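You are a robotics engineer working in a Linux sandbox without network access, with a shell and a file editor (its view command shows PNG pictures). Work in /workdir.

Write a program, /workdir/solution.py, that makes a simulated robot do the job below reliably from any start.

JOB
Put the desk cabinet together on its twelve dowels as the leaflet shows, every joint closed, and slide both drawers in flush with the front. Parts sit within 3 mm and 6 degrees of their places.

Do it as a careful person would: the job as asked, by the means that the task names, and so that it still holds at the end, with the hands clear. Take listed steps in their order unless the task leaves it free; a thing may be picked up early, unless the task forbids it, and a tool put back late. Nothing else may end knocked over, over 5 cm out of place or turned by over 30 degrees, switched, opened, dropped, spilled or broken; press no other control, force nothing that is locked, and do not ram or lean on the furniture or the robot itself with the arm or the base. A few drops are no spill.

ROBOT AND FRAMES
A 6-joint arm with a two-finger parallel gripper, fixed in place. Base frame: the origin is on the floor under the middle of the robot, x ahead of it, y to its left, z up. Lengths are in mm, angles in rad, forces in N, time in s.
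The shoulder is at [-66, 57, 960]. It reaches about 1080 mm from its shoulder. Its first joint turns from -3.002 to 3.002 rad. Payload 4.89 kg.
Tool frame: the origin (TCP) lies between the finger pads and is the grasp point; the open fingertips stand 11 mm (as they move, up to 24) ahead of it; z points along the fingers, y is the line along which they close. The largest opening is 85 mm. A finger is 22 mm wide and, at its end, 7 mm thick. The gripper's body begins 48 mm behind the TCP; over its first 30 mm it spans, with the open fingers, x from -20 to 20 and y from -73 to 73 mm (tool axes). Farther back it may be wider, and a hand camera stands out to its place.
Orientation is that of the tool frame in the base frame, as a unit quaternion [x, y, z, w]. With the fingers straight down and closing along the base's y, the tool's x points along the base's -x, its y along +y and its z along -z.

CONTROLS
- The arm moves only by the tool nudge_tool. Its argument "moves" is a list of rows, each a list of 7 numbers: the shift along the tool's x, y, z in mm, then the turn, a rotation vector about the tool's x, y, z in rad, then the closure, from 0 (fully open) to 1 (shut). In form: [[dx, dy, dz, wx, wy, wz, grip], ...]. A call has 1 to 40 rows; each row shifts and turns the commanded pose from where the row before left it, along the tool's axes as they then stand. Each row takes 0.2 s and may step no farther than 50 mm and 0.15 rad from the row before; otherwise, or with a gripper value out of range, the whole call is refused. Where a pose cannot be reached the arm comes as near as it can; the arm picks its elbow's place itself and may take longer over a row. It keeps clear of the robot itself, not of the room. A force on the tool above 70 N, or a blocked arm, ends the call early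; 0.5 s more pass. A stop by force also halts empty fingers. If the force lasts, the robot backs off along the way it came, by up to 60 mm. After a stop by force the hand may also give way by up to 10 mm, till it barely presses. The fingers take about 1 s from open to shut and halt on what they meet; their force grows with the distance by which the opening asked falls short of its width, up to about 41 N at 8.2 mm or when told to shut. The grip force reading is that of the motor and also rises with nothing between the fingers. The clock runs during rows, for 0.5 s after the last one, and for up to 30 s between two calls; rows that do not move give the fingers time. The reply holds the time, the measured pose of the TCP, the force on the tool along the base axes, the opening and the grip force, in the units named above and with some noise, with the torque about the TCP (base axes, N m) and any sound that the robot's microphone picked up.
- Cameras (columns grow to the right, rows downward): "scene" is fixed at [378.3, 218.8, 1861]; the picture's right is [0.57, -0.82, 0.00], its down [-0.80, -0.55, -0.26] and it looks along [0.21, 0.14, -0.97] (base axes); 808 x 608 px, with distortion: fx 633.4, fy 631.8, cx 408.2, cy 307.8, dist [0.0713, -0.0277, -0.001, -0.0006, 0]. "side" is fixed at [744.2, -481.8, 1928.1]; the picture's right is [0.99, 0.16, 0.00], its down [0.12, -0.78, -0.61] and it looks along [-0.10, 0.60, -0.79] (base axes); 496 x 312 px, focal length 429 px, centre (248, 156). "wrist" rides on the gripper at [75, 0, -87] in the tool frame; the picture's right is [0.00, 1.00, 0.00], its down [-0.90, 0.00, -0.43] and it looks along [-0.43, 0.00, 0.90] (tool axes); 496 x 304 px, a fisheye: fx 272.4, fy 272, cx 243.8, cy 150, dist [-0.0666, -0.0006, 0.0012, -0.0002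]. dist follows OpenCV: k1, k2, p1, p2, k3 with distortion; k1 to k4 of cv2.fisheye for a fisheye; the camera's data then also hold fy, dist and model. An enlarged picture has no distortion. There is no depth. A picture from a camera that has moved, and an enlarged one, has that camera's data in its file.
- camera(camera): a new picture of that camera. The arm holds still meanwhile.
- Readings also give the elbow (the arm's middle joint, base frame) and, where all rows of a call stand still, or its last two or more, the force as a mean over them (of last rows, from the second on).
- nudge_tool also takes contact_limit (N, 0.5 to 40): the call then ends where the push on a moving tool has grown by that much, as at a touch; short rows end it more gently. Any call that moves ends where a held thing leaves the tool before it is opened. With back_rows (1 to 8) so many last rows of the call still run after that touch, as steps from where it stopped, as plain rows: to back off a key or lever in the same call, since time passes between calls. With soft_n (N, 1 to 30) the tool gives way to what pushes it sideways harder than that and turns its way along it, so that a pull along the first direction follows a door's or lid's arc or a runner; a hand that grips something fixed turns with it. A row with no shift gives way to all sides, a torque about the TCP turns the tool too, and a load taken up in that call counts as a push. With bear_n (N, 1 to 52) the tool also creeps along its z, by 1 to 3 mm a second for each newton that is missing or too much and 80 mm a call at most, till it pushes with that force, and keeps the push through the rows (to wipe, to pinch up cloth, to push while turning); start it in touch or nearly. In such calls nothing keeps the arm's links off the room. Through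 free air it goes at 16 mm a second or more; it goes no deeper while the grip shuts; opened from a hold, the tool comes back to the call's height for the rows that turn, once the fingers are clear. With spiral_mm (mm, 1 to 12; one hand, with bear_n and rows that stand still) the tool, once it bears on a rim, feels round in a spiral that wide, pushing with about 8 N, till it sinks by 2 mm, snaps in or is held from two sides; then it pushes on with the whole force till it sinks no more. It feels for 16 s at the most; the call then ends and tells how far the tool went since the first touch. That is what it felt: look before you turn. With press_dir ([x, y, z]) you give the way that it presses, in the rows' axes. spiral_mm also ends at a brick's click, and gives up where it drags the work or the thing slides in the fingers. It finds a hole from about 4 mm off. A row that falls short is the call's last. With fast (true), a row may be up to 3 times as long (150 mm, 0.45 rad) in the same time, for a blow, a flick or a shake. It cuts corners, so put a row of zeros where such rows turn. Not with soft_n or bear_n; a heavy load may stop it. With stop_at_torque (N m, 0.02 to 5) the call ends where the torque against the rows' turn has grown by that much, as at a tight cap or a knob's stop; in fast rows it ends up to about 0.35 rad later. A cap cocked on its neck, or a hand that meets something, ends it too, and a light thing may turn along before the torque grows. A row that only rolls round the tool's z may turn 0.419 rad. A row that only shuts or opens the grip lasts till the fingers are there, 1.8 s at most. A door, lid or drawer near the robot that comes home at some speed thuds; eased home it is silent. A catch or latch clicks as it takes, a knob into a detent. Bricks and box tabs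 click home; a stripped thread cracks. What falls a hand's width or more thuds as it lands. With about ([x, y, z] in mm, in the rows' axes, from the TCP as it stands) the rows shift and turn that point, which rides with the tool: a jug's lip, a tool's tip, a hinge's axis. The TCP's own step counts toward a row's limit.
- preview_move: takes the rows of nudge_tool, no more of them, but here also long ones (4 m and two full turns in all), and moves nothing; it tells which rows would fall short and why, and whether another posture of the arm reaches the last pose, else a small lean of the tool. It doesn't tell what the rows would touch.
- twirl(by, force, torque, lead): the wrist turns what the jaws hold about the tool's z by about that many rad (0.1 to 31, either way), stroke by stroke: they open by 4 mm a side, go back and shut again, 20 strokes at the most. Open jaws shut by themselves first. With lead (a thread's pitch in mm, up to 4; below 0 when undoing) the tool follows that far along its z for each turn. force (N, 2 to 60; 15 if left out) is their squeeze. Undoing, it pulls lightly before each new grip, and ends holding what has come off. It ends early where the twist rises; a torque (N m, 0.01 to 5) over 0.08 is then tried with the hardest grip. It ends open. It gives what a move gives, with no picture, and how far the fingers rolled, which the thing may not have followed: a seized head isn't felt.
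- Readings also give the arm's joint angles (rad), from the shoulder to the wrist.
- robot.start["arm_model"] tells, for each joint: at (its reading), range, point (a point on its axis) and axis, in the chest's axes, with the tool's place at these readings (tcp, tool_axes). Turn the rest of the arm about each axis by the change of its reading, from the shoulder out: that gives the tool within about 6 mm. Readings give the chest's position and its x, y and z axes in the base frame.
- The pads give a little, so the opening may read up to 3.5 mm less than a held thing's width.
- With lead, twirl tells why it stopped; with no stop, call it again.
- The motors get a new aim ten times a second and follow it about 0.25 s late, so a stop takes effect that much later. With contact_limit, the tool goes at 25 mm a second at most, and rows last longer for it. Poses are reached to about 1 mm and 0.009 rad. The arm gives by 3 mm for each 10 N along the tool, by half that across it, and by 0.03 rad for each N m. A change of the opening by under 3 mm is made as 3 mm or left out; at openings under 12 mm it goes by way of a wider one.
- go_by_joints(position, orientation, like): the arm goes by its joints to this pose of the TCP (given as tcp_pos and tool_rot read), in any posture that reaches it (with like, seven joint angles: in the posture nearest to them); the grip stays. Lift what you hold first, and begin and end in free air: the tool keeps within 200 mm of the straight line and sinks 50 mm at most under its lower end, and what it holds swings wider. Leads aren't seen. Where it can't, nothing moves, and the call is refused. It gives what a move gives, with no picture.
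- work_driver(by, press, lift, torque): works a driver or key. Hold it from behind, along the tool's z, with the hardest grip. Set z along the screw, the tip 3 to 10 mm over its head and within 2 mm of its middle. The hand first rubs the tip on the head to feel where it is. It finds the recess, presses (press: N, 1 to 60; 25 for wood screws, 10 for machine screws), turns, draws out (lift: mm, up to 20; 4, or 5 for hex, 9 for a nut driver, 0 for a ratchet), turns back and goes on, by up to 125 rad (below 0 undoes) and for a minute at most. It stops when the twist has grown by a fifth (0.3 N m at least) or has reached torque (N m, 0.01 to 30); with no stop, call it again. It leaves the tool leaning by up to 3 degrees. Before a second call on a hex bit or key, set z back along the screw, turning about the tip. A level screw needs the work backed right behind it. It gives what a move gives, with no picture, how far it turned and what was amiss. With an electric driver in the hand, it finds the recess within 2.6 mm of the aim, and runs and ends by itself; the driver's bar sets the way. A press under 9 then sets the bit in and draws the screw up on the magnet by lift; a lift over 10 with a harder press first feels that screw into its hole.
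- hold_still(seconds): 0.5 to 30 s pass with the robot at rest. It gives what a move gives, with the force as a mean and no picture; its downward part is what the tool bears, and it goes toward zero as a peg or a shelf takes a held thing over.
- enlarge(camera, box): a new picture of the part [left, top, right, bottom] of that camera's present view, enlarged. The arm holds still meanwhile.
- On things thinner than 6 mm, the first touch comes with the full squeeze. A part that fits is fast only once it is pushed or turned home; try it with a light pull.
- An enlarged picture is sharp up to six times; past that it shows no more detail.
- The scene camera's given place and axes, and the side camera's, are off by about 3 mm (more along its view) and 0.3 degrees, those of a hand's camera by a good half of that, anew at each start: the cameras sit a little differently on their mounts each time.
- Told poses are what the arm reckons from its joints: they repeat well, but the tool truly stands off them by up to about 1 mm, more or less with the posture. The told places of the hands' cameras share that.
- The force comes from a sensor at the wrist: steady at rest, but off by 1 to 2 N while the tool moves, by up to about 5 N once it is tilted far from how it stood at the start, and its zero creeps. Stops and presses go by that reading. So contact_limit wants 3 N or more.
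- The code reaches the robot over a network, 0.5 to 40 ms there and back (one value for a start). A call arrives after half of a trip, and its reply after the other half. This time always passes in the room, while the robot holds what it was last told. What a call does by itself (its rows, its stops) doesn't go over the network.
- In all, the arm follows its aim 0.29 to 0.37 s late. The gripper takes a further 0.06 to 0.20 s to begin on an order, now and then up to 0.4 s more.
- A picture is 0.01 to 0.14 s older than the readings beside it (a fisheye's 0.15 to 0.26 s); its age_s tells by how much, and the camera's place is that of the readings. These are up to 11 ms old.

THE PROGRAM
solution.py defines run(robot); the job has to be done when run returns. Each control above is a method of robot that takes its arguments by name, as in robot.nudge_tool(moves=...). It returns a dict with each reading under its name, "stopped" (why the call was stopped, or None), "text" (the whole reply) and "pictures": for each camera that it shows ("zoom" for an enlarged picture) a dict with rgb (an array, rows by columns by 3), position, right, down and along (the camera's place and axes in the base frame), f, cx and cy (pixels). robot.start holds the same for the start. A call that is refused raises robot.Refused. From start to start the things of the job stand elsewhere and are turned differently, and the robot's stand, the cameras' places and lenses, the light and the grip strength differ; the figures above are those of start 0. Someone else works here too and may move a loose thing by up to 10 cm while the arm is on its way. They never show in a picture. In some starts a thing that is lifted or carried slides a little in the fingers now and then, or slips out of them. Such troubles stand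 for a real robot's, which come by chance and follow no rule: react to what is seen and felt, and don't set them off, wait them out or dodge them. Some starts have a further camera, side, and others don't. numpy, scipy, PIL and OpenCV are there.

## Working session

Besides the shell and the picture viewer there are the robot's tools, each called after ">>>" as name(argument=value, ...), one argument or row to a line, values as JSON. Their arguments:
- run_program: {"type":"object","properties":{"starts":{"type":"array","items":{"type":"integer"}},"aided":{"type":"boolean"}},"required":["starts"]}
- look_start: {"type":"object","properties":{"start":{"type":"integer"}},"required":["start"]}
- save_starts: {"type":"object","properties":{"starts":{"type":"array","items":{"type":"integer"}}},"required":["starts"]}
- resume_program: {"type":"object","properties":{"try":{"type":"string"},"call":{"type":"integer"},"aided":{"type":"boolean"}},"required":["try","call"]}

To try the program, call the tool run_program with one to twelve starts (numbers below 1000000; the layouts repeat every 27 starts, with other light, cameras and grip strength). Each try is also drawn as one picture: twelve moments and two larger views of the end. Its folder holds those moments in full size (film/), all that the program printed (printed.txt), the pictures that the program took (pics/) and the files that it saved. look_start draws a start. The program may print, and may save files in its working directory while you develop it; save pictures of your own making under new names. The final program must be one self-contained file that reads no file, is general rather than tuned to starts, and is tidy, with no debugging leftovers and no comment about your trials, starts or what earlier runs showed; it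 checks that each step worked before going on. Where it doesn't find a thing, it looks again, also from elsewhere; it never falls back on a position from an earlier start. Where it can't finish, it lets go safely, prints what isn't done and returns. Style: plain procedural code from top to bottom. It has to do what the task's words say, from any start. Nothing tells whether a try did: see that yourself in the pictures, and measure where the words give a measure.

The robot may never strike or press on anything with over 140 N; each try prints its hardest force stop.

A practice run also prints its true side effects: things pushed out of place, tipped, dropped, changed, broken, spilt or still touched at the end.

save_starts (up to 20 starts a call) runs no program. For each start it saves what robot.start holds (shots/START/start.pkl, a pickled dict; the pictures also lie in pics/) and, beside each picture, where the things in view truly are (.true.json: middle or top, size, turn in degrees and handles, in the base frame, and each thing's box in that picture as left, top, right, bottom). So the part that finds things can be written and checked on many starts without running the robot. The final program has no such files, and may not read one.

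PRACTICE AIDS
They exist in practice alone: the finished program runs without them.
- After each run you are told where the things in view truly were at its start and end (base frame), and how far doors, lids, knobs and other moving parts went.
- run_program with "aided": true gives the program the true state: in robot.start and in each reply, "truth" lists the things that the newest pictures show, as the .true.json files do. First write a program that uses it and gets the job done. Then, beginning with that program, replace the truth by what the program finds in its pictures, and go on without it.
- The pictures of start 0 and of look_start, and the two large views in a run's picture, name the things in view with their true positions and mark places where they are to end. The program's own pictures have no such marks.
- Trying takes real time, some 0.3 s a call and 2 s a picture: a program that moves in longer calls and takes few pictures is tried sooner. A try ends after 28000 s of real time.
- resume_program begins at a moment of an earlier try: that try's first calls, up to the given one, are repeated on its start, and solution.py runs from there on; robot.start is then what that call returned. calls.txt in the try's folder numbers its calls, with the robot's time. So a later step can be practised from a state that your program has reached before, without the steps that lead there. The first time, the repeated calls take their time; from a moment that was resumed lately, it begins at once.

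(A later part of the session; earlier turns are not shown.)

```bash
cd /workdir; cat dev/f_run.py
```

```text
# ---------------------------------------------------------------- dowels, uprights, back panels and top

def part_for(place, shape):
    """The part that is meant for this place; at first, the nearest one of its kind that is left."""
    if place not in S["places"]:
        left = [thing for thing in S["things"] if thing["shape"] is shape and thing["name"] not in S["places"].values()]
        S["places"][place] = min(left, key=lambda thing: distance(known(thing)[:3, 3]) if pose_of(thing) is not None else 1e4)["name"]
    return named(S["places"][place])


def upright_at(x):
    return named(S["places"]["upright", x])


def uprights_beside(bay):
    return [upright_at(x) for x in UPRIGHT_X if abs(x - bay) < 60]


def between_uprights(bay, y):
    """The middle between the two uprights of a bay, at this depth."""
    return np.mean([T[0, 3] + T[0, 0] / T[1, 0] * (y - T[1, 3]) for T in (upright["seat"] for upright in uprights_beside(bay))])


def insert(thing, way_in, turns, depth, force, beside=(), aside=0):
    """Takes the thing and puts it into the cabinet, unless it is there."""
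    base = named("base")
    if thing["host"] != "base":
        path = [known(base) @ seat for seat in way_in()]
        take(thing, [path[-1] @ turn for turn in turns], path[0] @ inv(path[-1]))
        if not put_in(base, way_in, turns, depth, force, beside, aside):
            raise Trouble("the %s did not go in" % thing["name"])


def drive_home(thing, seat, points, force):
    """Presses on these points of a thing that is in the cabinet until it is down on its seat."""
    base = named("base")
    for _ in range(3):
        above = max(0.0, thing["seat"][2, 3] - seat[2, 3])
        lacks = [push_home(at(known(base) @ seat, point), above, force) for point in points]
        if min(lacks) < -3:
            raise lose(thing, "is not in its place", known(base) @ seat)
        thing["seat"][2, 3] = seat[2, 3] + (max(lacks) - 0.5 if max(lacks) > 1.2 else 0)
        if max(lacks) <= 1.2:
            return
        force = min(1.25 * force, 62)
    if max(lacks) > 2.2:
        raise lose(thing, "stands %.1f mm proud" % max(lacks), known(thing))


def fit_dowel(x, y, upper):
    dowel = part_for(("dowel", x, y, upper), DOWEL)

    def seat(depth):
        if upper:
            mouth = min(at(upright_at(x)["seat"], [(end, 0, UPRIGHT_HEIGHT) for end in HOLE_Y]), key=lambda p: abs(p[1] - y))
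            return pose(mouth - [0, 0, depth])
        return shift(x, y, BASE_TOP - depth)

    turns = [pose(yaw=k * math.pi / 6) for k in range(12)]
    insert(dowel, lambda: straight_down(seat(9), 9), turns, 9, 16, [upright_at(x)] if upper else [])
    dowel["stands on"] = upright_at(x)["name"] if upper else None
    drive_home(dowel, seat(UPRIGHT_HOLE_DEPTH if upper else BASE_HOLE_DEPTH), [(0, 0, DOWEL_LENGTH)], 48)


def upright_seat(x):
    return pose((x * 1.003, 0, BASE_TOP), QUARTER)


def fit_upright(x):
    upright, depth = part_for(("upright", x), UPRIGHT), DOWEL_LENGTH - BASE_HOLE_DEPTH
    insert(upright, lambda: straight_down(upright_seat(x), depth), HALF_TURNS, depth, 18)
    drive_home(upright, upright_seat(x), [(0, 0, UPRIGHT_HEIGHT)], 30)


def fit_panel(bay):
    """The panel just fits between the uprights, so it goes down between them askew, is set straight, and then goes to its groove."""
    panel = part_for(("panel", bay), PANEL)
    racked = guests(named("rack"))
    if racked and not panel["host"] and gap(points_on(PANEL, known(panel), 20), solids(BASE, known(named("base")), 70)) > 0:
        panel = racked[0]    # one that has fallen needs the rack to be stood up in, so it comes last
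        S["places"]["panel", bay] = panel["name"]

    def place(y, z, yaw=0.0):
        x = between_uprights(bay, y)
        return pose((np.clip(x, bay - 0.4, bay + 0.4) if y == GROOVE_Y else x, y, BASE_TOP + z), yaw)

    def way_in():
        return [place(35, UPRIGHT_HEIGHT + 16, 0.5), place(35, 5, 0.5), place(35, 5), place(GROOVE_Y, 5), place(GROOVE_Y, -GROOVE_DEPTH)]

    insert(panel, way_in, HALF_TURNS, GROOVE_DEPTH, 12, uprights_beside(bay))
    drive_home(panel, way_in()[-1], [(0, 0, PANEL_HEIGHT)], 20)


def fit_top():
    top, depth = named("top"), DOWEL_LENGTH - UPRIGHT_HOLE_DEPTH

    def seat():
        middle = np.mean([upright_at(x)["seat"][:2, 3] for x in UPRIGHT_X], 0)
        return pose(np.r_[middle, BASE_TOP + UPRIGHT_HEIGHT])

    insert(top, lambda: straight_down(seat(), depth), HALF_TURNS, depth, 25, aside=165)
    drive_home(top, seat(), [(x, 0, TOP_THICKNESS) for x in (-98, 98)], 40)


# ---------------------------------------------------------------- sliding the cabinet to where the work can be done

def cabinet_will_do(T, drawers_too, spare=0.0):
    """Whether the arm reaches all uprights with the cabinet at T, and if asked, whether the drawers have their way in."""
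    points = [(x, 0, 0) for x in UPRIGHT_X] + [(x, -190, 0) for x in BAY_X if drawers_too]
    if distance(at(T, points)).max() > 888 - spare:
        return False
    leaflet = named("leaflet")
    if not drawers_too or leaflet["T"] is None:
        return True
    hand = at(T, [(x, -200, z) for x in BAY_X for z in (130, 200, 270)])
    leaflet = solids(LEAFLET, leaflet["T"])
    return gap(hand, leaflet, 70.0) > spare and gap(points_on(drawer_lane(), T, 20), leaflet) > spare + 2


def cabinet_path(drawers_too):
    """The poses through which the cabinet can be slid between the other things to the nearest place that will do, or None."""
    base = named("base")
    now, start, units = known(base), np.array([24, 24, 27]), np.array([15, 15, 0.125])

    def pose_at(node):
        x, y, turn = (node - start) * units
        return pose(now[:3, 3] + [x, y, 0], yaw_of(now) + turn)

    clearance = clearance_map(bodies([base]))
    footprint = surface([((-117, -65, 0), (117, 65, 1))], 13)[::2]
    xs, ys, turns = (np.arange(-n, n + 1) * size for n, size in zip(start, units))
    places = now[:3, 3] + np.stack(np.meshgrid(xs, ys, [0], indexing="ij"), -1)
    least = np.stack([read_off(S["chart"], clearance, places + at(pose(yaw=yaw_of(now) + turn), footprint)).min(-1) for turn in turns], -1)
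    free = (least >= np.clip(least[tuple(start)], 2.5, 7)) & (distance(places) > 500) & (distance(places) < 900)
    toll = np.pad(np.where(free, 1 + 10 / np.maximum(least, 1), np.inf)[1:-1, 1:-1, 1:-1], 1, constant_values=np.inf)
    hops = [np.array(hop) for hop in itertools.product((-1, 0, 1), repeat=3) if any(hop)]
    far = np.full(toll.shape, np.inf)
    far[tuple(start)] = 0
    for _, hop in itertools.product(range(50), hops):
        here, there = overlap(far.shape, hop)
        far[here] = np.minimum(far[here], far[there] + toll[here] * np.linalg.norm(hop))
    ends = np.argwhere((far < np.inf) & (least > 11))
    ends = ends[np.argsort(far[tuple(ends.T)])]
    nodes = [next((node for node in ends if cabinet_will_do(pose_at(node), drawers_too, 14)), None)]
    if nodes[0] is None:
        return None
    while far[tuple(nodes[-1])] > 0:
        node = nodes[-1]
        nodes.append(node + min(hops, key=lambda hop: far[tuple(node + hop)] + toll[tuple(node)] * np.linalg.norm(hop)))
    return [pose_at(node) for node in ndimage.uniform_filter1d(np.array([start] + nodes[::-1] + nodes[:1], float), 3, 0, mode="nearest")]


def slide_cabinet(path):
    """Slides the cabinet through these poses by its middle upright."""
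    base, upright = named("base"), upright_at(0)
    others = bodies([base])

    def goes_along(grip):
        tools = np.array(path) @ upright["seat"] @ grip["hold"]
        return strain(tools).max() < 1.5 and all(hand_gap(T, grip["open"], others) > 4 for T in tools[::2])

    grips = [grip for grip in grips_of(UPRIGHT) if grip["cost"] < 0.6 and goes_along(grip)]
    grip = grips and plan(upright, [path[-1] @ upright["seat"]], LIFT, grips)
    square = min((upright_seat(0) @ turn for turn in HALF_TURNS), key=lambda T: abs(yaw_of(T @ inv(upright["seat"]))))
    dbg("slide cabinet", path[-1][:3, 3] - path[0][:3, 3], math.degrees(yaw_of(path[-1] @ inv(path[0]))), len(path)) #dbg
    if not grip or not pick(upright, grip, 0):
        raise Trouble("the cabinet could not be taken by its middle upright")
    try:
        seat = inv(base["T"]) @ pose_of(upright)
        move([tool_for(T @ inv(path[0]) @ base["T"] @ seat) for T in path[1:]], 6, rest=3, contact_limit=18)
        base["T"] = pose(np.r_[pose_of(upright)[:2, 3], S["desk"]], yaw_of(pose_of(upright) @ inv(seat)))
        look(base)
        move([tool_for(base["T"] @ square)], 3, rest=1)
    finally:
        let_go(base, square)


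def settle_cabinet(drawers_too):
    """Slides the cabinet, if the rest of the job cannot be done where it stands."""
    base = named("base")
    for _ in range(6):
        if cabinet_will_do(known(base), drawers_too):
            return
        survey()
        path = cabinet_path(drawers_too)
        if path is not None:
            slide_cabinet(list(itertools.takewhile(lambda T: abs(yaw_of(T @ inv(path[0]))) < 1.75, path)))
            continue
        loose = [thing for thing in S["things"] if not thing["host"] and (thing["shape"] is DRAWER or thing["shape"] is TOP)]
        nearest = min(loose, key=lambda thing: np.linalg.norm((known(thing) - base["T"])[:2, 3]))
        if not drawers_too or not move_thing(nearest, lambda: np.linalg.norm((nearest["T"] - base["T"])[:2, 3]) > 320):
            return


# ---------------------------------------------------------------- the drawers

def tell_drawers():
    """Tells the drawers apart by the colour of one's front, against its plain wooden rim."""
    drawers = sorted((thing for thing in S["things"] if thing["shape"] is DRAWER), key=lambda thing: distance(known(thing)[:3, 3]))
    drawers = drawers[::-1] if S["troubles"] % 2 else drawers
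    drawer = drawers[0]
    yaw = yaw_of(drawer["T"]) + QUARTER
    outer = math.cos(yaw - bearing(drawer["T"][:3, 3])) > 0
    view_of(at(drawer["T"], (0, -50, 40)), yaw if outer else yaw + math.pi, 250)
    view = look(drawer)

    def warmth(points):
        points = at(drawer["T"], points)
        points = points[~hidden(view["T"][:3, 3], points, bodies() + view["hand"])]
        if len(points) < 4:
            raise Trouble("the drawer's front is hidden")
        uv = project(view, points).astype(np.float32)
        colour = np.median(cv2.remap(view["img"], uv[None, :, 0], uv[None, :, 1], cv2.INTER_LINEAR)[0], 0)
        return colour[0] - colour[2]

    across = np.arange(-32, 33, 8)
    front = warmth([(x, y, z) for x in across for y in (DRAWER_FRONT - 0.3, -45.3) for z in (44, 50)])
    front -= warmth([(x, -51.5, 58) for x in across])
    dbg("front colour", front) #dbg
    if abs(front) < 0.15:
        raise Trouble("the drawer's colour is not clear")
    for thing, bay in zip(drawers, BAY_X if front > 0 else BAY_X[::-1]):
        thing["name"] = "yellow drawer" if bay < 0 else "teal drawer"
        S["places"]["drawer", bay] = thing["name"]


def look_at_front(bay):
    """Looks at the cabinet from the front and corrects how its base, uprights and top stand. Gives the picture."""
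    base = named("base")
    view_of(at(known(base), (bay, FRONT_Y - 10, 50)), yaw_of(base["T"]) + QUARTER, 220)
    view = look(base)
    look_at_parts(base, [named("top")] + [upright_at(x) for x in UPRIGHT_X], view, None)
    return view


def start_drawer(drawer, bay):
    """Carries the drawer into its bay far enough to stay there by itself.

    The uprights have play and may leave the bay too narrow, so one back corner goes in first and pushes its upright aside."""
    base = named("base")

    def place(depth, lift=4, aside=0, side=0):
        askew = about((44.2 * side, DRAWER_BACK, 0), (0, 0, 0.1 * side))
        return known(base) @ shift(bay + aside * side, FRONT_Y + depth - DRAWER_BACK, BASE_TOP + lift) @ askew

    def reached():
        return at(inv(known(base)) @ pose_of(drawer), (0, DRAWER_BACK, 0))[1] - FRONT_Y

    for other in [thing for thing in S["things"] if thing["shape"] is DRAWER and not thing["host"] and thing is not drawer]:
        if not held() and gap(points_on(drawer_lane([bay]), known(base), 12), solids(DRAWER, known(other))) < 16:
            survey()
            move_thing(other)
            if gap(points_on(drawer_lane([bay]), known(base), 12), solids(DRAWER, known(other))) < 8:
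                raise Trouble("the %s is in the way" % other["name"])
    if not held():
        look_at_front(bay)
    take(drawer, [place(78, 1)], place(-14) @ inv(place(78, 1)))
    travel(tool_for(place(-14)))
    for side in np.sign(bay) * np.array([-1, 1, -1]):
        look_in_hand()
        move([tool_for(place(-6, 4, -3, side))], 10)
        try:
            if not touch(tool_for(place(4.4, 4, -3, side)), 3.5, 1.5):
                touch(tool_for(place(4.4, 4, 3, side)), 3.5, 1)
                dbg("  corner", (inv(place(4.4, 4, 0, side)) @ pose_of(drawer))[:3, 3], S["force"]) #dbg
                touch(pose(13 * pose_of(drawer)[:3, 1]) @ S["aim"], 4.5, 1.5)
            dbg("  drawer depth", round(reached(), 1), S["force"]) #dbg
            if reached() > 9.5:
                touch(tool_for(place(20)), 9, 2)
                touch(tool_for(place(78, 1.5)), 7, 4)
            dbg("  drawer depth", round(reached(), 1), S["force"]) #dbg
            if reached() > 70 and touch(raised(S["aim"], -9), 3, 1.5):
                dbg("  rests at", (inv(place(78, 0)) @ pose_of(drawer))[:3, 3]) #dbg
                return let_go(base, inv(base["T"]) @ place(reached(), 0))
        finally:
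            if drawer is held():
                touch(pose(-(reached() + 14) * pose_of(drawer)[:3, 1]) @ S["aim"], 25, 5)
        move([tool_for(place(-14))], 8, rest=3)
    raise Trouble("the %s did not go into its bay" % drawer["name"])


def push_drawer(drawer, by):
    """Pushes the drawer in by its knob, with the side of the shut fingers."""
    T = known(named("base"))
    inward = T[:3, 1]
    tip = at(pose_of(drawer), (0, KNOB_END - 11, 24 + fingertip(0)))
    tools = [pointing_down(tip, yaw_of(T) + turn) for turn in (QUARTER, -QUARTER)]
    tool = min(tools, key=lambda T: abs(posture(T)[5] - posture(S["aim"])[5]) + 10 * (not reachable(T, 4)))
    travel(pose(-6 * inward) @ tool, 0)
    touch(pose(by * inward) @ tool, 12 + 6 * S["troubles"], 3 if by > 6 else 1)
    drawer["seat"] = shift(y=(S["tool"][:3, 3] - tip) @ inward) @ drawer["seat"]
    move([pose(-10 * inward) @ S["aim"]], 10)


def pull_drawer(drawer, by):
    """Pulls the drawer out by its knob."""
    base = named("base")
    grip = plan(drawer, [known(drawer)], np.eye(4), grips_of(KNOB))
    if not grip or not pick(drawer, grip, 0):
        raise Trouble("the %s could not be taken by its knob" % drawer["name"])
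    try:
        touch(pose(-by * base["T"][:3, 1]) @ S["aim"], 15, 1)
    finally:
        let_go(base, inv(base["T"]) @ pose_of(drawer))


def make_flush(bay, within):
    """Moves the drawer until its front is flush with the cabinet's. Gives the number of moves that it took."""
    drawer = named(S["places"]["drawer", bay])
    lost_motion = 0.2
    for moves in range(8):
        S["grip"] = SHUT
        view = look_at_front(bay)
        if not any(look_in_seat(drawer, view, [1, 3, 0.3, 0.004, 0.004, 0.01], (1, span, 0, 0, 0, 0)) for span in (10, 45)):
            raise lose(drawer, "is not seen in its bay")
        proud = FRONT_Y - at(drawer["seat"], (0, DRAWER_FRONT, 0))[1]
        dbg("  proud", round(proud, 2)) #dbg
        if abs(proud) < within + 0.1 * moves:
            return moves
        if proud > 7:
            push_drawer(drawer, proud - 4)
        elif proud > 0:
            push_drawer(drawer, proud + lost_motion)
            lost_motion += 0.6
        else:
            pull_drawer(drawer, -proud)
    raise Trouble("the %s does not stay flush" % drawer["name"])


def fit_drawer(bay):
    if ("drawer", bay) not in S["places"]:
        tell_drawers()
    drawer = named(S["places"]["drawer", bay])
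    if drawer["host"] != "base":
        start_drawer(drawer, bay)
    make_flush(bay, 1.1)


def check_drawers():
    """One drawer may move while the other is pushed, so both are looked at until neither needs a move."""
    if all(sum(make_flush(bay, 1.7) for bay in BAY_X) for _ in range(4)):
        raise Trouble("the drawers do not stay flush")


# ---------------------------------------------------------------- the whole job

def return_rack():
    """Puts the rack back, if it had to be moved."""
    rack = named("rack")
    if "home" in rack and (rack is held() or np.linalg.norm((known(rack) - rack["home"])[:2, 3]) > 20):
        take(rack, [rack["home"]], LIFT)
        set_down(rack["home"])


def find_all():
    survey()
    calibrate()


def recover():
    """Gets the hand into free air after trouble and looks where everything is."""
    note(S["robot"].hold_still(seconds=1.5))
    S.update(aim=S["tool"], adrift=True)
    if held() and S["opening"] < held()["grip"]["width"] / 2:
        lose(held(), "fell")
    if held():
        touch(raised(S["aim"], 25), 15, 5)
        look_in_hand()
    else:
        touch(S["aim"] @ shift(z=-35), 15, 5)
    survey()
    if held() and S["troubles"] % 2 == 0:
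        move_thing(held())


def give_up():
    """Sets down what the hand holds and gets it clear of the desk."""
    for _ in range(3):
        try:
            recover()
            if held() and not move_thing(held()):
                spot = free_spots(held(), np.eye(4))[0][:3, 3]
                travel(pointing_down(spot + [0, 0, 180], bearing(spot)))
                touch(raised(S["aim"], -160), 3.5)
                let_go(None, pose_of(held()))
            return park()
        except (Trouble, S["robot"].Refused, ValueError, IndexError) as trouble:
            print("letting go: %s" % trouble)


def begin(robot):
    S.clear()
    S.update(robot=robot, things=[], places={}, grips={}, troubles=0, desk=DESK_HEIGHT, mount=np.eye(4), scene_error=np.eye(4),
             grip=FULL_OPENING, adrift=True)
    note(robot.start)
    learn_arm(robot.start)
    pictures = robot.start["pictures"]
    S.update(aim=S["tool"], lens=pictures["wrist"], eye=inv(S["tool"]) @ as_view(pictures["wrist"])["T"], overview=as_view(pictures["scene"]))
    for name, shape in [("leaflet", LEAFLET), ("top", TOP), ("base", BASE), ("drawer 1", DRAWER), ("drawer 2", DRAWER), ("dowel block", HOLDER),
                        ("rack", RACK), ("upright 1", UPRIGHT), ("upright 2", UPRIGHT), ("upright 3", UPRIGHT)]:
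        add_thing(name, shape)
    for k, p in enumerate(HOLDER_SEATS):
        add_thing("dowel %d" % (k + 1), DOWEL, "dowel block", pose(p))
    for k, p in enumerate(RACK_SEATS):
        add_thing("back panel %d" % (k + 1), PANEL, "rack", pose(p))


def run(robot):
    begin(robot)
    steps = [("find the parts", find_all, ())]
    steps += [("lower dowel", fit_dowel, (x, y, False)) for x in UPRIGHT_X for y in HOLE_Y]
    steps += [("middle upright", fit_upright, (0,)), ("bring the cabinet within reach", settle_cabinet, (False,))]
    steps += [("outer upright", fit_upright, (x,)) for x in UPRIGHT_X[::2]]
    steps += [("make room for the drawers", settle_cabinet, (True,))]
    steps += [("back panel", fit_panel, (x,)) for x in BAY_X]
    steps += [("upper dowel", fit_dowel, (x, y, True)) for x in UPRIGHT_X for y in HOLE_Y]
    steps += [("top", fit_top, ())] + [("drawer", fit_drawer, (x,)) for x in BAY_X]
    steps += [("put the rack back", return_rack, ()), ("check the drawers", check_drawers, ()), ("clear the hand", park, ())]
    first = dbg_resume(robot) #dbg
    for k, (name, task, where) in enumerate(steps):
        if k < first: continue #dbg
        dbg_step(k, name, where) #dbg
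        for attempt in range(7):
            S["troubles"] = attempt
            try:
                if attempt:
                    recover()
                task(*where)
                break
            except (Trouble, robot.Refused, ValueError, IndexError) as trouble:
                print("%s: %s" % (name, trouble))
                dbg_error(trouble) #dbg
        else:
            give_up()
            print("Not done: " + ", ".join(name for name, _, _ in steps[k:]))
            return
    print("The cabinet is together and both drawers are in.")
```

```bash
cd /workdir; cat dev/offland.py; cat dev/mkdrops.py; cat dev/drawland.py; cat dev/phys.py; cat dev/offplan.py
```

```text
"""offland.py KIND [indices]: runs the planner on the landings in drops_KIND.pkl"""
import sys,copy,re
args=sys.argv[1:]; __name__="x"
exec(open('/workdir/dev/offplan.py').read())
exec(open('/workdir/dev/phys.py').read())
kind=args[0]; res=pickle.load(open('/workdir/dev/drops_%s.pkl'%kind,'rb'))
def statics(thing): return [b for t in S["things"] if t is not thing and t["shape"] is not LEAFLET and pose_of(t) is not None for b in solids(t["shape"],pose_of(t))]+[(shift(z=740),np.array([0.,-800,-80]),np.array([1500.,1300,0]))]
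def redrop(thing):
    T=thing["T"]; st=statics(thing)
    for up in range(0,40,2):
        if gap(points_on(thing["shape"],raised(T,up),5),st)>-0.5: break
    thing["T"]=settled(thing["shape"],drop(thing["shape"],raised(T,up),st))
def lose(thing,why,meant=None):
    redrop(thing); out.append("[%s %s to %s]"%(short(thing),why,where(thing))); return Trouble(why)
def tip_out(thing,tray): out.append("TIP OUT "+tray["name"]); raise Trouble("tip")
def where(thing):
    T=thing["T"]; r=rest_of(thing); pts=points_on(thing["shape"],T,5)
    on=[t["name"] for t in S["things"] if t is not thing and not t["host"] and t["T"] is not None and gap(pts,solids(whole(t),t["T"]))<2.5]
    return "rest%d tilt%d z%d r%d %s"%(r,math.degrees(tilt_of(T@inv(rests_of(thing["shape"])[r]))),middle_of(thing["shape"],T)[2]-740,distance(T[:3,3]),on)
def restore(c):
    global out
    out=[]
    if S.get("layout")!=c["start"]: setup(c["start"]); S["layout"]=c["start"]
    S["things"]=[dict(t,shape=SHAPES[t["shape"]]) for t in copy.deepcopy(c["state"]["things"])]; S["places"]=dict(c["state"]["places"])
    thing=named(c["name"]); thing.update(host=None,T=settled(thing["shape"],c["T"])); return thing
if len(args)<2 or args[1]!="lib":
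  bad=[]
  todo=range(int(args[1][0]),len(res),2) if len(args)==2 and args[1].endswith("%") else list(map(int,args[1:])) or range(len(res))
  for i in todo:
    c=res[i]; thing=restore(c); w=where(thing); t0=time.time()
    steps=all_steps(1); todo_=[steps[c["step"]]]+([steps[12]] if kind=="PANEL" and c["step"]==11 else [])
    ok=dry(todo_)
    if not ok: bad.append(i)
    if not ok or len(args)>2: _print(i,"start",c["start"],"step",c["step"],w,"|",re.sub(r"TROUBLE.*?\) ","X ",re.sub(r" -> desk r\d+ rest0 lean \d+;","|"," ".join(out).replace("\n",""))).replace("no way was found to take","noway")[-110:],"%.0fs"%(time.time()-t0),flush=True)
  _print("bad",len(bad),"of",len(todo),*bad)
"""Makes realistic landings: drops each kind of part somewhere along its real carry. -> dev/drops_KIND.pkl"""
import sys,copy
args=sys.argv[1:]; __name__="x"
exec(open('/workdir/dev/offplan.py').read())
exec(open('/workdir/dev/phys.py').read())
kind,n=args[0],int(args[1]); res=[]
_put=put_in
def snapshot(): return dict(things=[dict(t,shape=next(k for k,v in SHAPES.items() if v is t["shape"])) for t in copy.copy(S["things"])],places=dict(S["places"]))
def landings(start,goal):
    thing=held()
    if thing["shape"] is not SHAPES[kind]: return
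    load=thing; points=np.concatenate([skin(85)[::7],points_on(whole(load),load["seat"],25)])
    tops=[corners([b])[:,2].max() for b in bodies([load,named("leaflet")])]+[815]
    height=max(tops)+18+max([T[2,3]-at(T,points)[:,2].min() for T in (start,goal)]+[fingertip(0)])
    S["aim"]=start; legs=ways_round(goal,height)[0]; rows=[start]+sum(legs,[])
    statics=[b for t in S["things"] if t is not thing and t["shape"] is not LEAFLET and pose_of(t) is not None for b in (solids(t["shape"],pose_of(t),1.2 if t["shape"] is DOWEL else 0))]+[(shift(z=740),np.array([0.,-800,-80]),np.array([1500.,1300,0]))]
    for _ in range(n):
        if kind=="DOWEL" and rng.random()>0.25: continue
        u=rng.uniform(0,len(rows)-1); i=int(u); T=rows[i].copy(); T[:3,3]+=(u-i)*(rows[i+1]-rows[i])[:3,3]
        T=T@thing["seat"]; v=(rows[i+1]-rows[i])[:3,3]/0.2*rng.uniform(0,1)
        end=drop(thing["shape"],T,statics,v,rng.normal(0,1.2,3))
        res.append(dict(start=s,step=k,name=thing["name"],T=end,state=copy.deepcopy(snapshot())))
def put_in(host,way_in,turns,depth,force,beside=(),aside=0):
    paths=[[host["T"]@s@t for s in way_in()] for t in turns]
    j=best_goal([p[-1] for p in paths],paths[0][0]@inv(paths[0][-1]))
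    landings(raised(S["tool"],25),tool_for(paths[j][0]))
    return _put(host,way_in,turns,depth,force)
_take=take
def take(thing,goals,way):
    _take(thing,goals,way)
    if thing["shape"] is DRAWER and len(goals)==1: landings(raised(S["tool"],25),tool_for(way@goals[0]))
for s in map(int,args[2:]):
    rng=np.random.default_rng(s); setup(s); out=[]; t0=time.time()
    for k,st in enumerate(all_steps(1)):
        dry([st])
    _print(s,len(res),"%.0fs"%(time.time()-t0),flush=True)
    pickle.dump(res,open('/workdir/dev/drops_%s.pkl'%kind,'wb'))
import sys
a=sys.argv[1:]; sys.argv=["x",a[0],"lib"]
exec(open('/workdir/dev/offland.py').read())
ims=[]
for i in map(int,a[1:]):
    thing=restore(res[i]); m=middle_of(thing["shape"],thing["T"]); k=0.62
    im=np.full((372,372,3),255,np.uint8)
    px=lambda P: np.round(np.stack([186-(P[...,1]-m[1])*k,186-(P[...,0]-m[0])*k],-1)).astype(np.int32)
    v,u=np.mgrid[0:372,0:372]; W=np.stack([m[0]+(186-v)/k,m[1]+(186-u)/k,0*u],-1)
    im[read_off(S["chart"],S["chart"]["desk"],W)]=(200,230,200)
    for r in (800,900): im[np.abs(distance(W)-r)<1]=(150,150,150)
    for b in sorted(bodies([thing]),key=lambda b:corners([b])[:,2].max()):
        g=int(max(40,220-1.6*(corners([b])[:,2].max()-740))); cv2.fillConvexPoly(im,cv2.convexHull(px(corners([b]))),(g,g,g))
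    for T,lo,hi in solids(thing["shape"],thing["T"]):
        for e in box_edges((lo,hi)):
            P=at(T,np.array(e)); z=P[:,2].mean()-740; cv2.line(im,*map(tuple,px(P).tolist()),(0,0,255) if z>m[2]-740 else (255,0,0),1)
    cv2.putText(im,"%d %s"%(i,where(thing)),(2,14),0,0.42,(0,0,0),1); ims.append(im)
while len(ims)%4: ims.append(ims[0]*0)
cv2.imwrite('/workdir/pics/a.png',np.vstack([np.hstack(ims[j:j+4]) for j in range(0,len(ims),4)]))
"""Crude rigid-body drop (penalty contacts), for offline planner tests."""
def edge_points(boxes_, pitch):
    pts=[]
    for T,lo,hi in boxes_:
        pts.append(corners([(T,lo,hi)]))
        for a,b in box_edges((lo,hi)):
            if np.linalg.norm(b-a)>1.5*pitch: pts.append(at(T,segment(a,b,pitch)[0]))
    return np.concatenate(pts)
def pack(boxes_):
    return (np.array([T[:3,:3] for T,lo,hi in boxes_]), np.array([at(T,(lo+hi)/2) for T,lo,hi in boxes_]), np.array([(hi-lo)/2 for T,lo,hi in boxes_]))
def inside(P,packed):
    R,C,H=packed
    L=np.einsum('bji,bpj->bpi',R,P[None]-C[:,None])
    d=H[:,None]-np.abs(L)
    b,p=np.nonzero((d>0).all(2))
    if not len(b): return p,np.zeros(0),np.zeros((0,3))
    dd=d[b,p]; k=dd.argmin(1); r=np.arange(len(b))
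    return p,dd[r,k],R[b,:,k]*np.sign(L[b,p,k])[:,None]
def drop(shape,T,statics,v0=(0,0,0),w0=(0,0,0),mu=0.5):
    own=solids(shape,np.eye(4))
    if shape is DOWEL:
        own=[(pose(yaw=a),np.array([-4.6,-1.9,0]),np.array([4.6,1.9,32])) for a in np.arange(4)*math.pi/4]
    vol=np.concatenate([at(Tb,lo+(hi-lo)*np.random.default_rng(0).random((max(20,int(np.prod(hi-lo)/60)),3))) for Tb,lo,hi in own])
    com=middle_of(shape,np.eye(4)) if shape in (DOWEL,PANEL,UPRIGHT) else vol.mean(0); q=vol-com
    I=((q**2).sum(1).mean()*np.eye(3)-q.T@q/len(q)); Ii=np.linalg.inv(I)
    P0=edge_points(own,9)-com; ownp=pack([(shift(*-com)@Tb,lo,hi) for Tb,lo,hi in own]); rad=np.linalg.norm(P0,axis=1).max()
    x=at(T,com); R=T[:3,:3].copy(); v=np.array(v0,float); w=np.array(w0,float); dt=4e-4; still=0; near=None
    for it in range(9000):
        if it%25==0:
            near=[b for b in statics if gap(x[None],[b])<rad+20 or b is statics[-1]]
            packed=pack(near); E=edge_points(near[:-1],7) if len(near)>1 else np.zeros((0,3)); E=E[np.linalg.norm(E-x,axis=1)<rad+20]
        P=P0@R.T+x
        p,d,n=inside(P,packed); c=P[p]
        if len(E):
            p2,d2,n2=inside((E-x)@R,ownp); c=np.concatenate([c,E[p2]]); d=np.concatenate([d,d2]); n=np.concatenate([n,-n2@R.T])
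        F=np.array([0,0,-9810.]); M=np.zeros(3); Iw=R@Ii@R.T
        if len(d):
            r=c-x; u=v+np.cross(w,r); un=dot(u,n); ut=u-un[:,None]*n
            rn=np.cross(r,n); m=1/(1+dot(rn@Iw,rn))/len(d)
            fn=np.maximum(0,m*(5e5*np.minimum(d,1.5)-700*un)); s=np.linalg.norm(ut,axis=1)+1e-9
            rt=np.cross(r,ut/s[:,None]); mt=1/(1+dot(rt@Iw,rt))/len(d)
            ft=np.minimum(mu*fn,0.9*mt*s/dt)
            f=n*fn[:,None]-ut/s[:,None]*ft[:,None]; F=F+f.sum(0); M=np.cross(r,f).sum(0)
            if shape is DOWEL: w=w*(1-3*dt)
        v=v+F*dt; w=w+Iw@M*dt; x=x+v*dt; R=Rotation.from_rotvec(w*dt).as_matrix()@R
        still=still+1 if np.linalg.norm(v)+rad*np.linalg.norm(w)<14 and len(d) else 0
        if still>200 or x[2]<600: break
    return pose(x-R@com,R=R)
"""Offline dry run of the planner over the known layouts."""
import pickle, sys, time
exec(compile(open('/workdir/solution.py').read(),'/workdir/solution.py','exec'))
L=pickle.load(open('/workdir/dev/layouts.pkl','rb'))
def dbg(*a): pass
def setup(s):
    st=pickle.load(open('/workdir/shots/%d/start.pkl'%s,'rb'))
    class R: start=st
    _begin(R)
    S["chart"]=desk_map(S["overview"],740.)
    names=dict(leaf=["leaflet"],top=["top"],base=["base"],drawer=["drawer 1","drawer 2"],holder=["dowel block"],rack=["rack"],up=["upright 1","upright 2","upright 3"])
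    for n,T in L[s]: named(names[n].pop(0))["T"]=pose(np.r_[T[:2,3],740.],yaw_of(T))
def survey(): pass
def lean(T): return round(math.degrees(math.pi-tilt_of(T)))
def short(thing): return thing["name"].replace("upright ","u").replace("dowel ","d").replace("back panel ","p")
def pick(thing,grip,lift=25):
    out.append("%s(%d%s r%.0f)"%(short(thing),lean(known(thing)@grip["take"]),"n"*grip["nudged"]+"p"*grip["pinch"],grip["room"]))
    S["tool"]=known(thing)@grip["take"]; thing.update(T=pose_of(thing),host="hand",seat=inv(grip["hold"]),grip=grip); return True
def set_down(T):
    out.append("-> desk r%.0f rest%d lean %d;"%(distance(T[:3,3]),np.argmin([tilt_of(T@inv(r)) for r in rests_of(held()["shape"])]),lean(tool_for(T)))); held().update(host=None,T=T)
def put_in(host,way_in,turns,depth,force,beside=(),aside=0):
    paths=[[host["T"]@s@t for s in way_in()] for t in turns]
    k=best_goal([p[-1] for p in paths],paths[0][0]@inv(paths[0][-1]))
    if lean(tool_for(paths[k][-1]))>0: out.append("-> %s lean %d;"%(host["name"],lean(tool_for(paths[k][-1]))))
    held().update(host=host["name"],seat=way_in()[-1]@turns[k]); return True
def drive_home(thing,seat,points,force): thing["seat"][2,3]=seat[2,3]
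def let_go(host,T): held().update(host=host and host["name"],T=T,seat=T)
def move(poses,*a,**k): S["tool"]=S["aim"]=poses[-1]; return True
def look(thing): pass
def travel(goal,rest=3): S["tool"]=S["aim"]=goal
def touch(goal,*a): S["tool"]=S["aim"]=goal; return False
def lose(thing,why,meant=None):
    out.append("[%s %s to r%.0f lean %d]"%(short(thing),why,distance(thing["T"][:3,3]),lean(S["tool"]))); return Trouble(why)
_slide=slide_cabinet
def slide_cabinet(p):
    _slide(p)
    out.append("SLIDE %s %d n%d;"%(np.round(p[-1][:2,3]-p[0][:2,3]),math.degrees(yaw_of(p[-1]@inv(p[0]))),len(p)))
def settle(d):
    settle_cabinet(d)
    if not cabinet_will_do(named("base")["T"],d): out.append("NO CABINET PATH")
def drawer(bay,name):
    base=named("base"); dr=named(name)
    place=lambda depth,lift: base["T"]@shift(bay,FRONT_Y+depth-DRAWER_BACK,BASE_TOP+lift)
    for other in [t for t in S["things"] if t["shape"] is DRAWER and not t["host"] and t is not dr]:
        if gap(points_on(drawer_lane([bay]),base["T"],12),solids(DRAWER,known(other)))<8: move_thing(other)
    take(dr,[place(78,1)],place(-14,4)@inv(place(78,1))); dr.update(host="base",seat=inv(base["T"])@place(115,0))
def all_steps(order=1):
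    steps=[(fit_dowel,(x,y,False)) for x in UPRIGHT_X for y in HOLE_Y]+[(fit_upright,(0,)),(settle,(False,)),(fit_upright,(-108.,)),(fit_upright,(108.,)),(settle,(True,))]
    steps+=[(fit_panel,(x,)) for x in BAY_X]+[(fit_dowel,(x,y,True)) for x in UPRIGHT_X for y in HOLE_Y]+[(fit_top,())]
    return steps+[(drawer,(x,n)) for x,n in zip(BAY_X,["drawer 1","drawer 2"][::order])]+[(return_rack,())]
def dry(steps):
    for f,a in steps:
        t=time.time()
        try: f(*a)
        except Trouble as e: out.append("\n   TROUBLE %s %s %s"%(f.__name__,a,e)); return False
        if time.time()-t>4: out.append("[%.0fs]"%(time.time()-t))
    return True
def report(s,t0): _print(s,"%.0fs"%(time.time()-t0)," ".join(o for o in out if not (o[0]=="d" and o[1].isdigit() and "(0 r" in o)),flush=True)
if __name__=="__main__":
  for s in map(int,sys.argv[2:]):
    setup(s); out=[]; t0=time.time(); dry(all_steps(int(sys.argv[1]))); report(s,t0)
```

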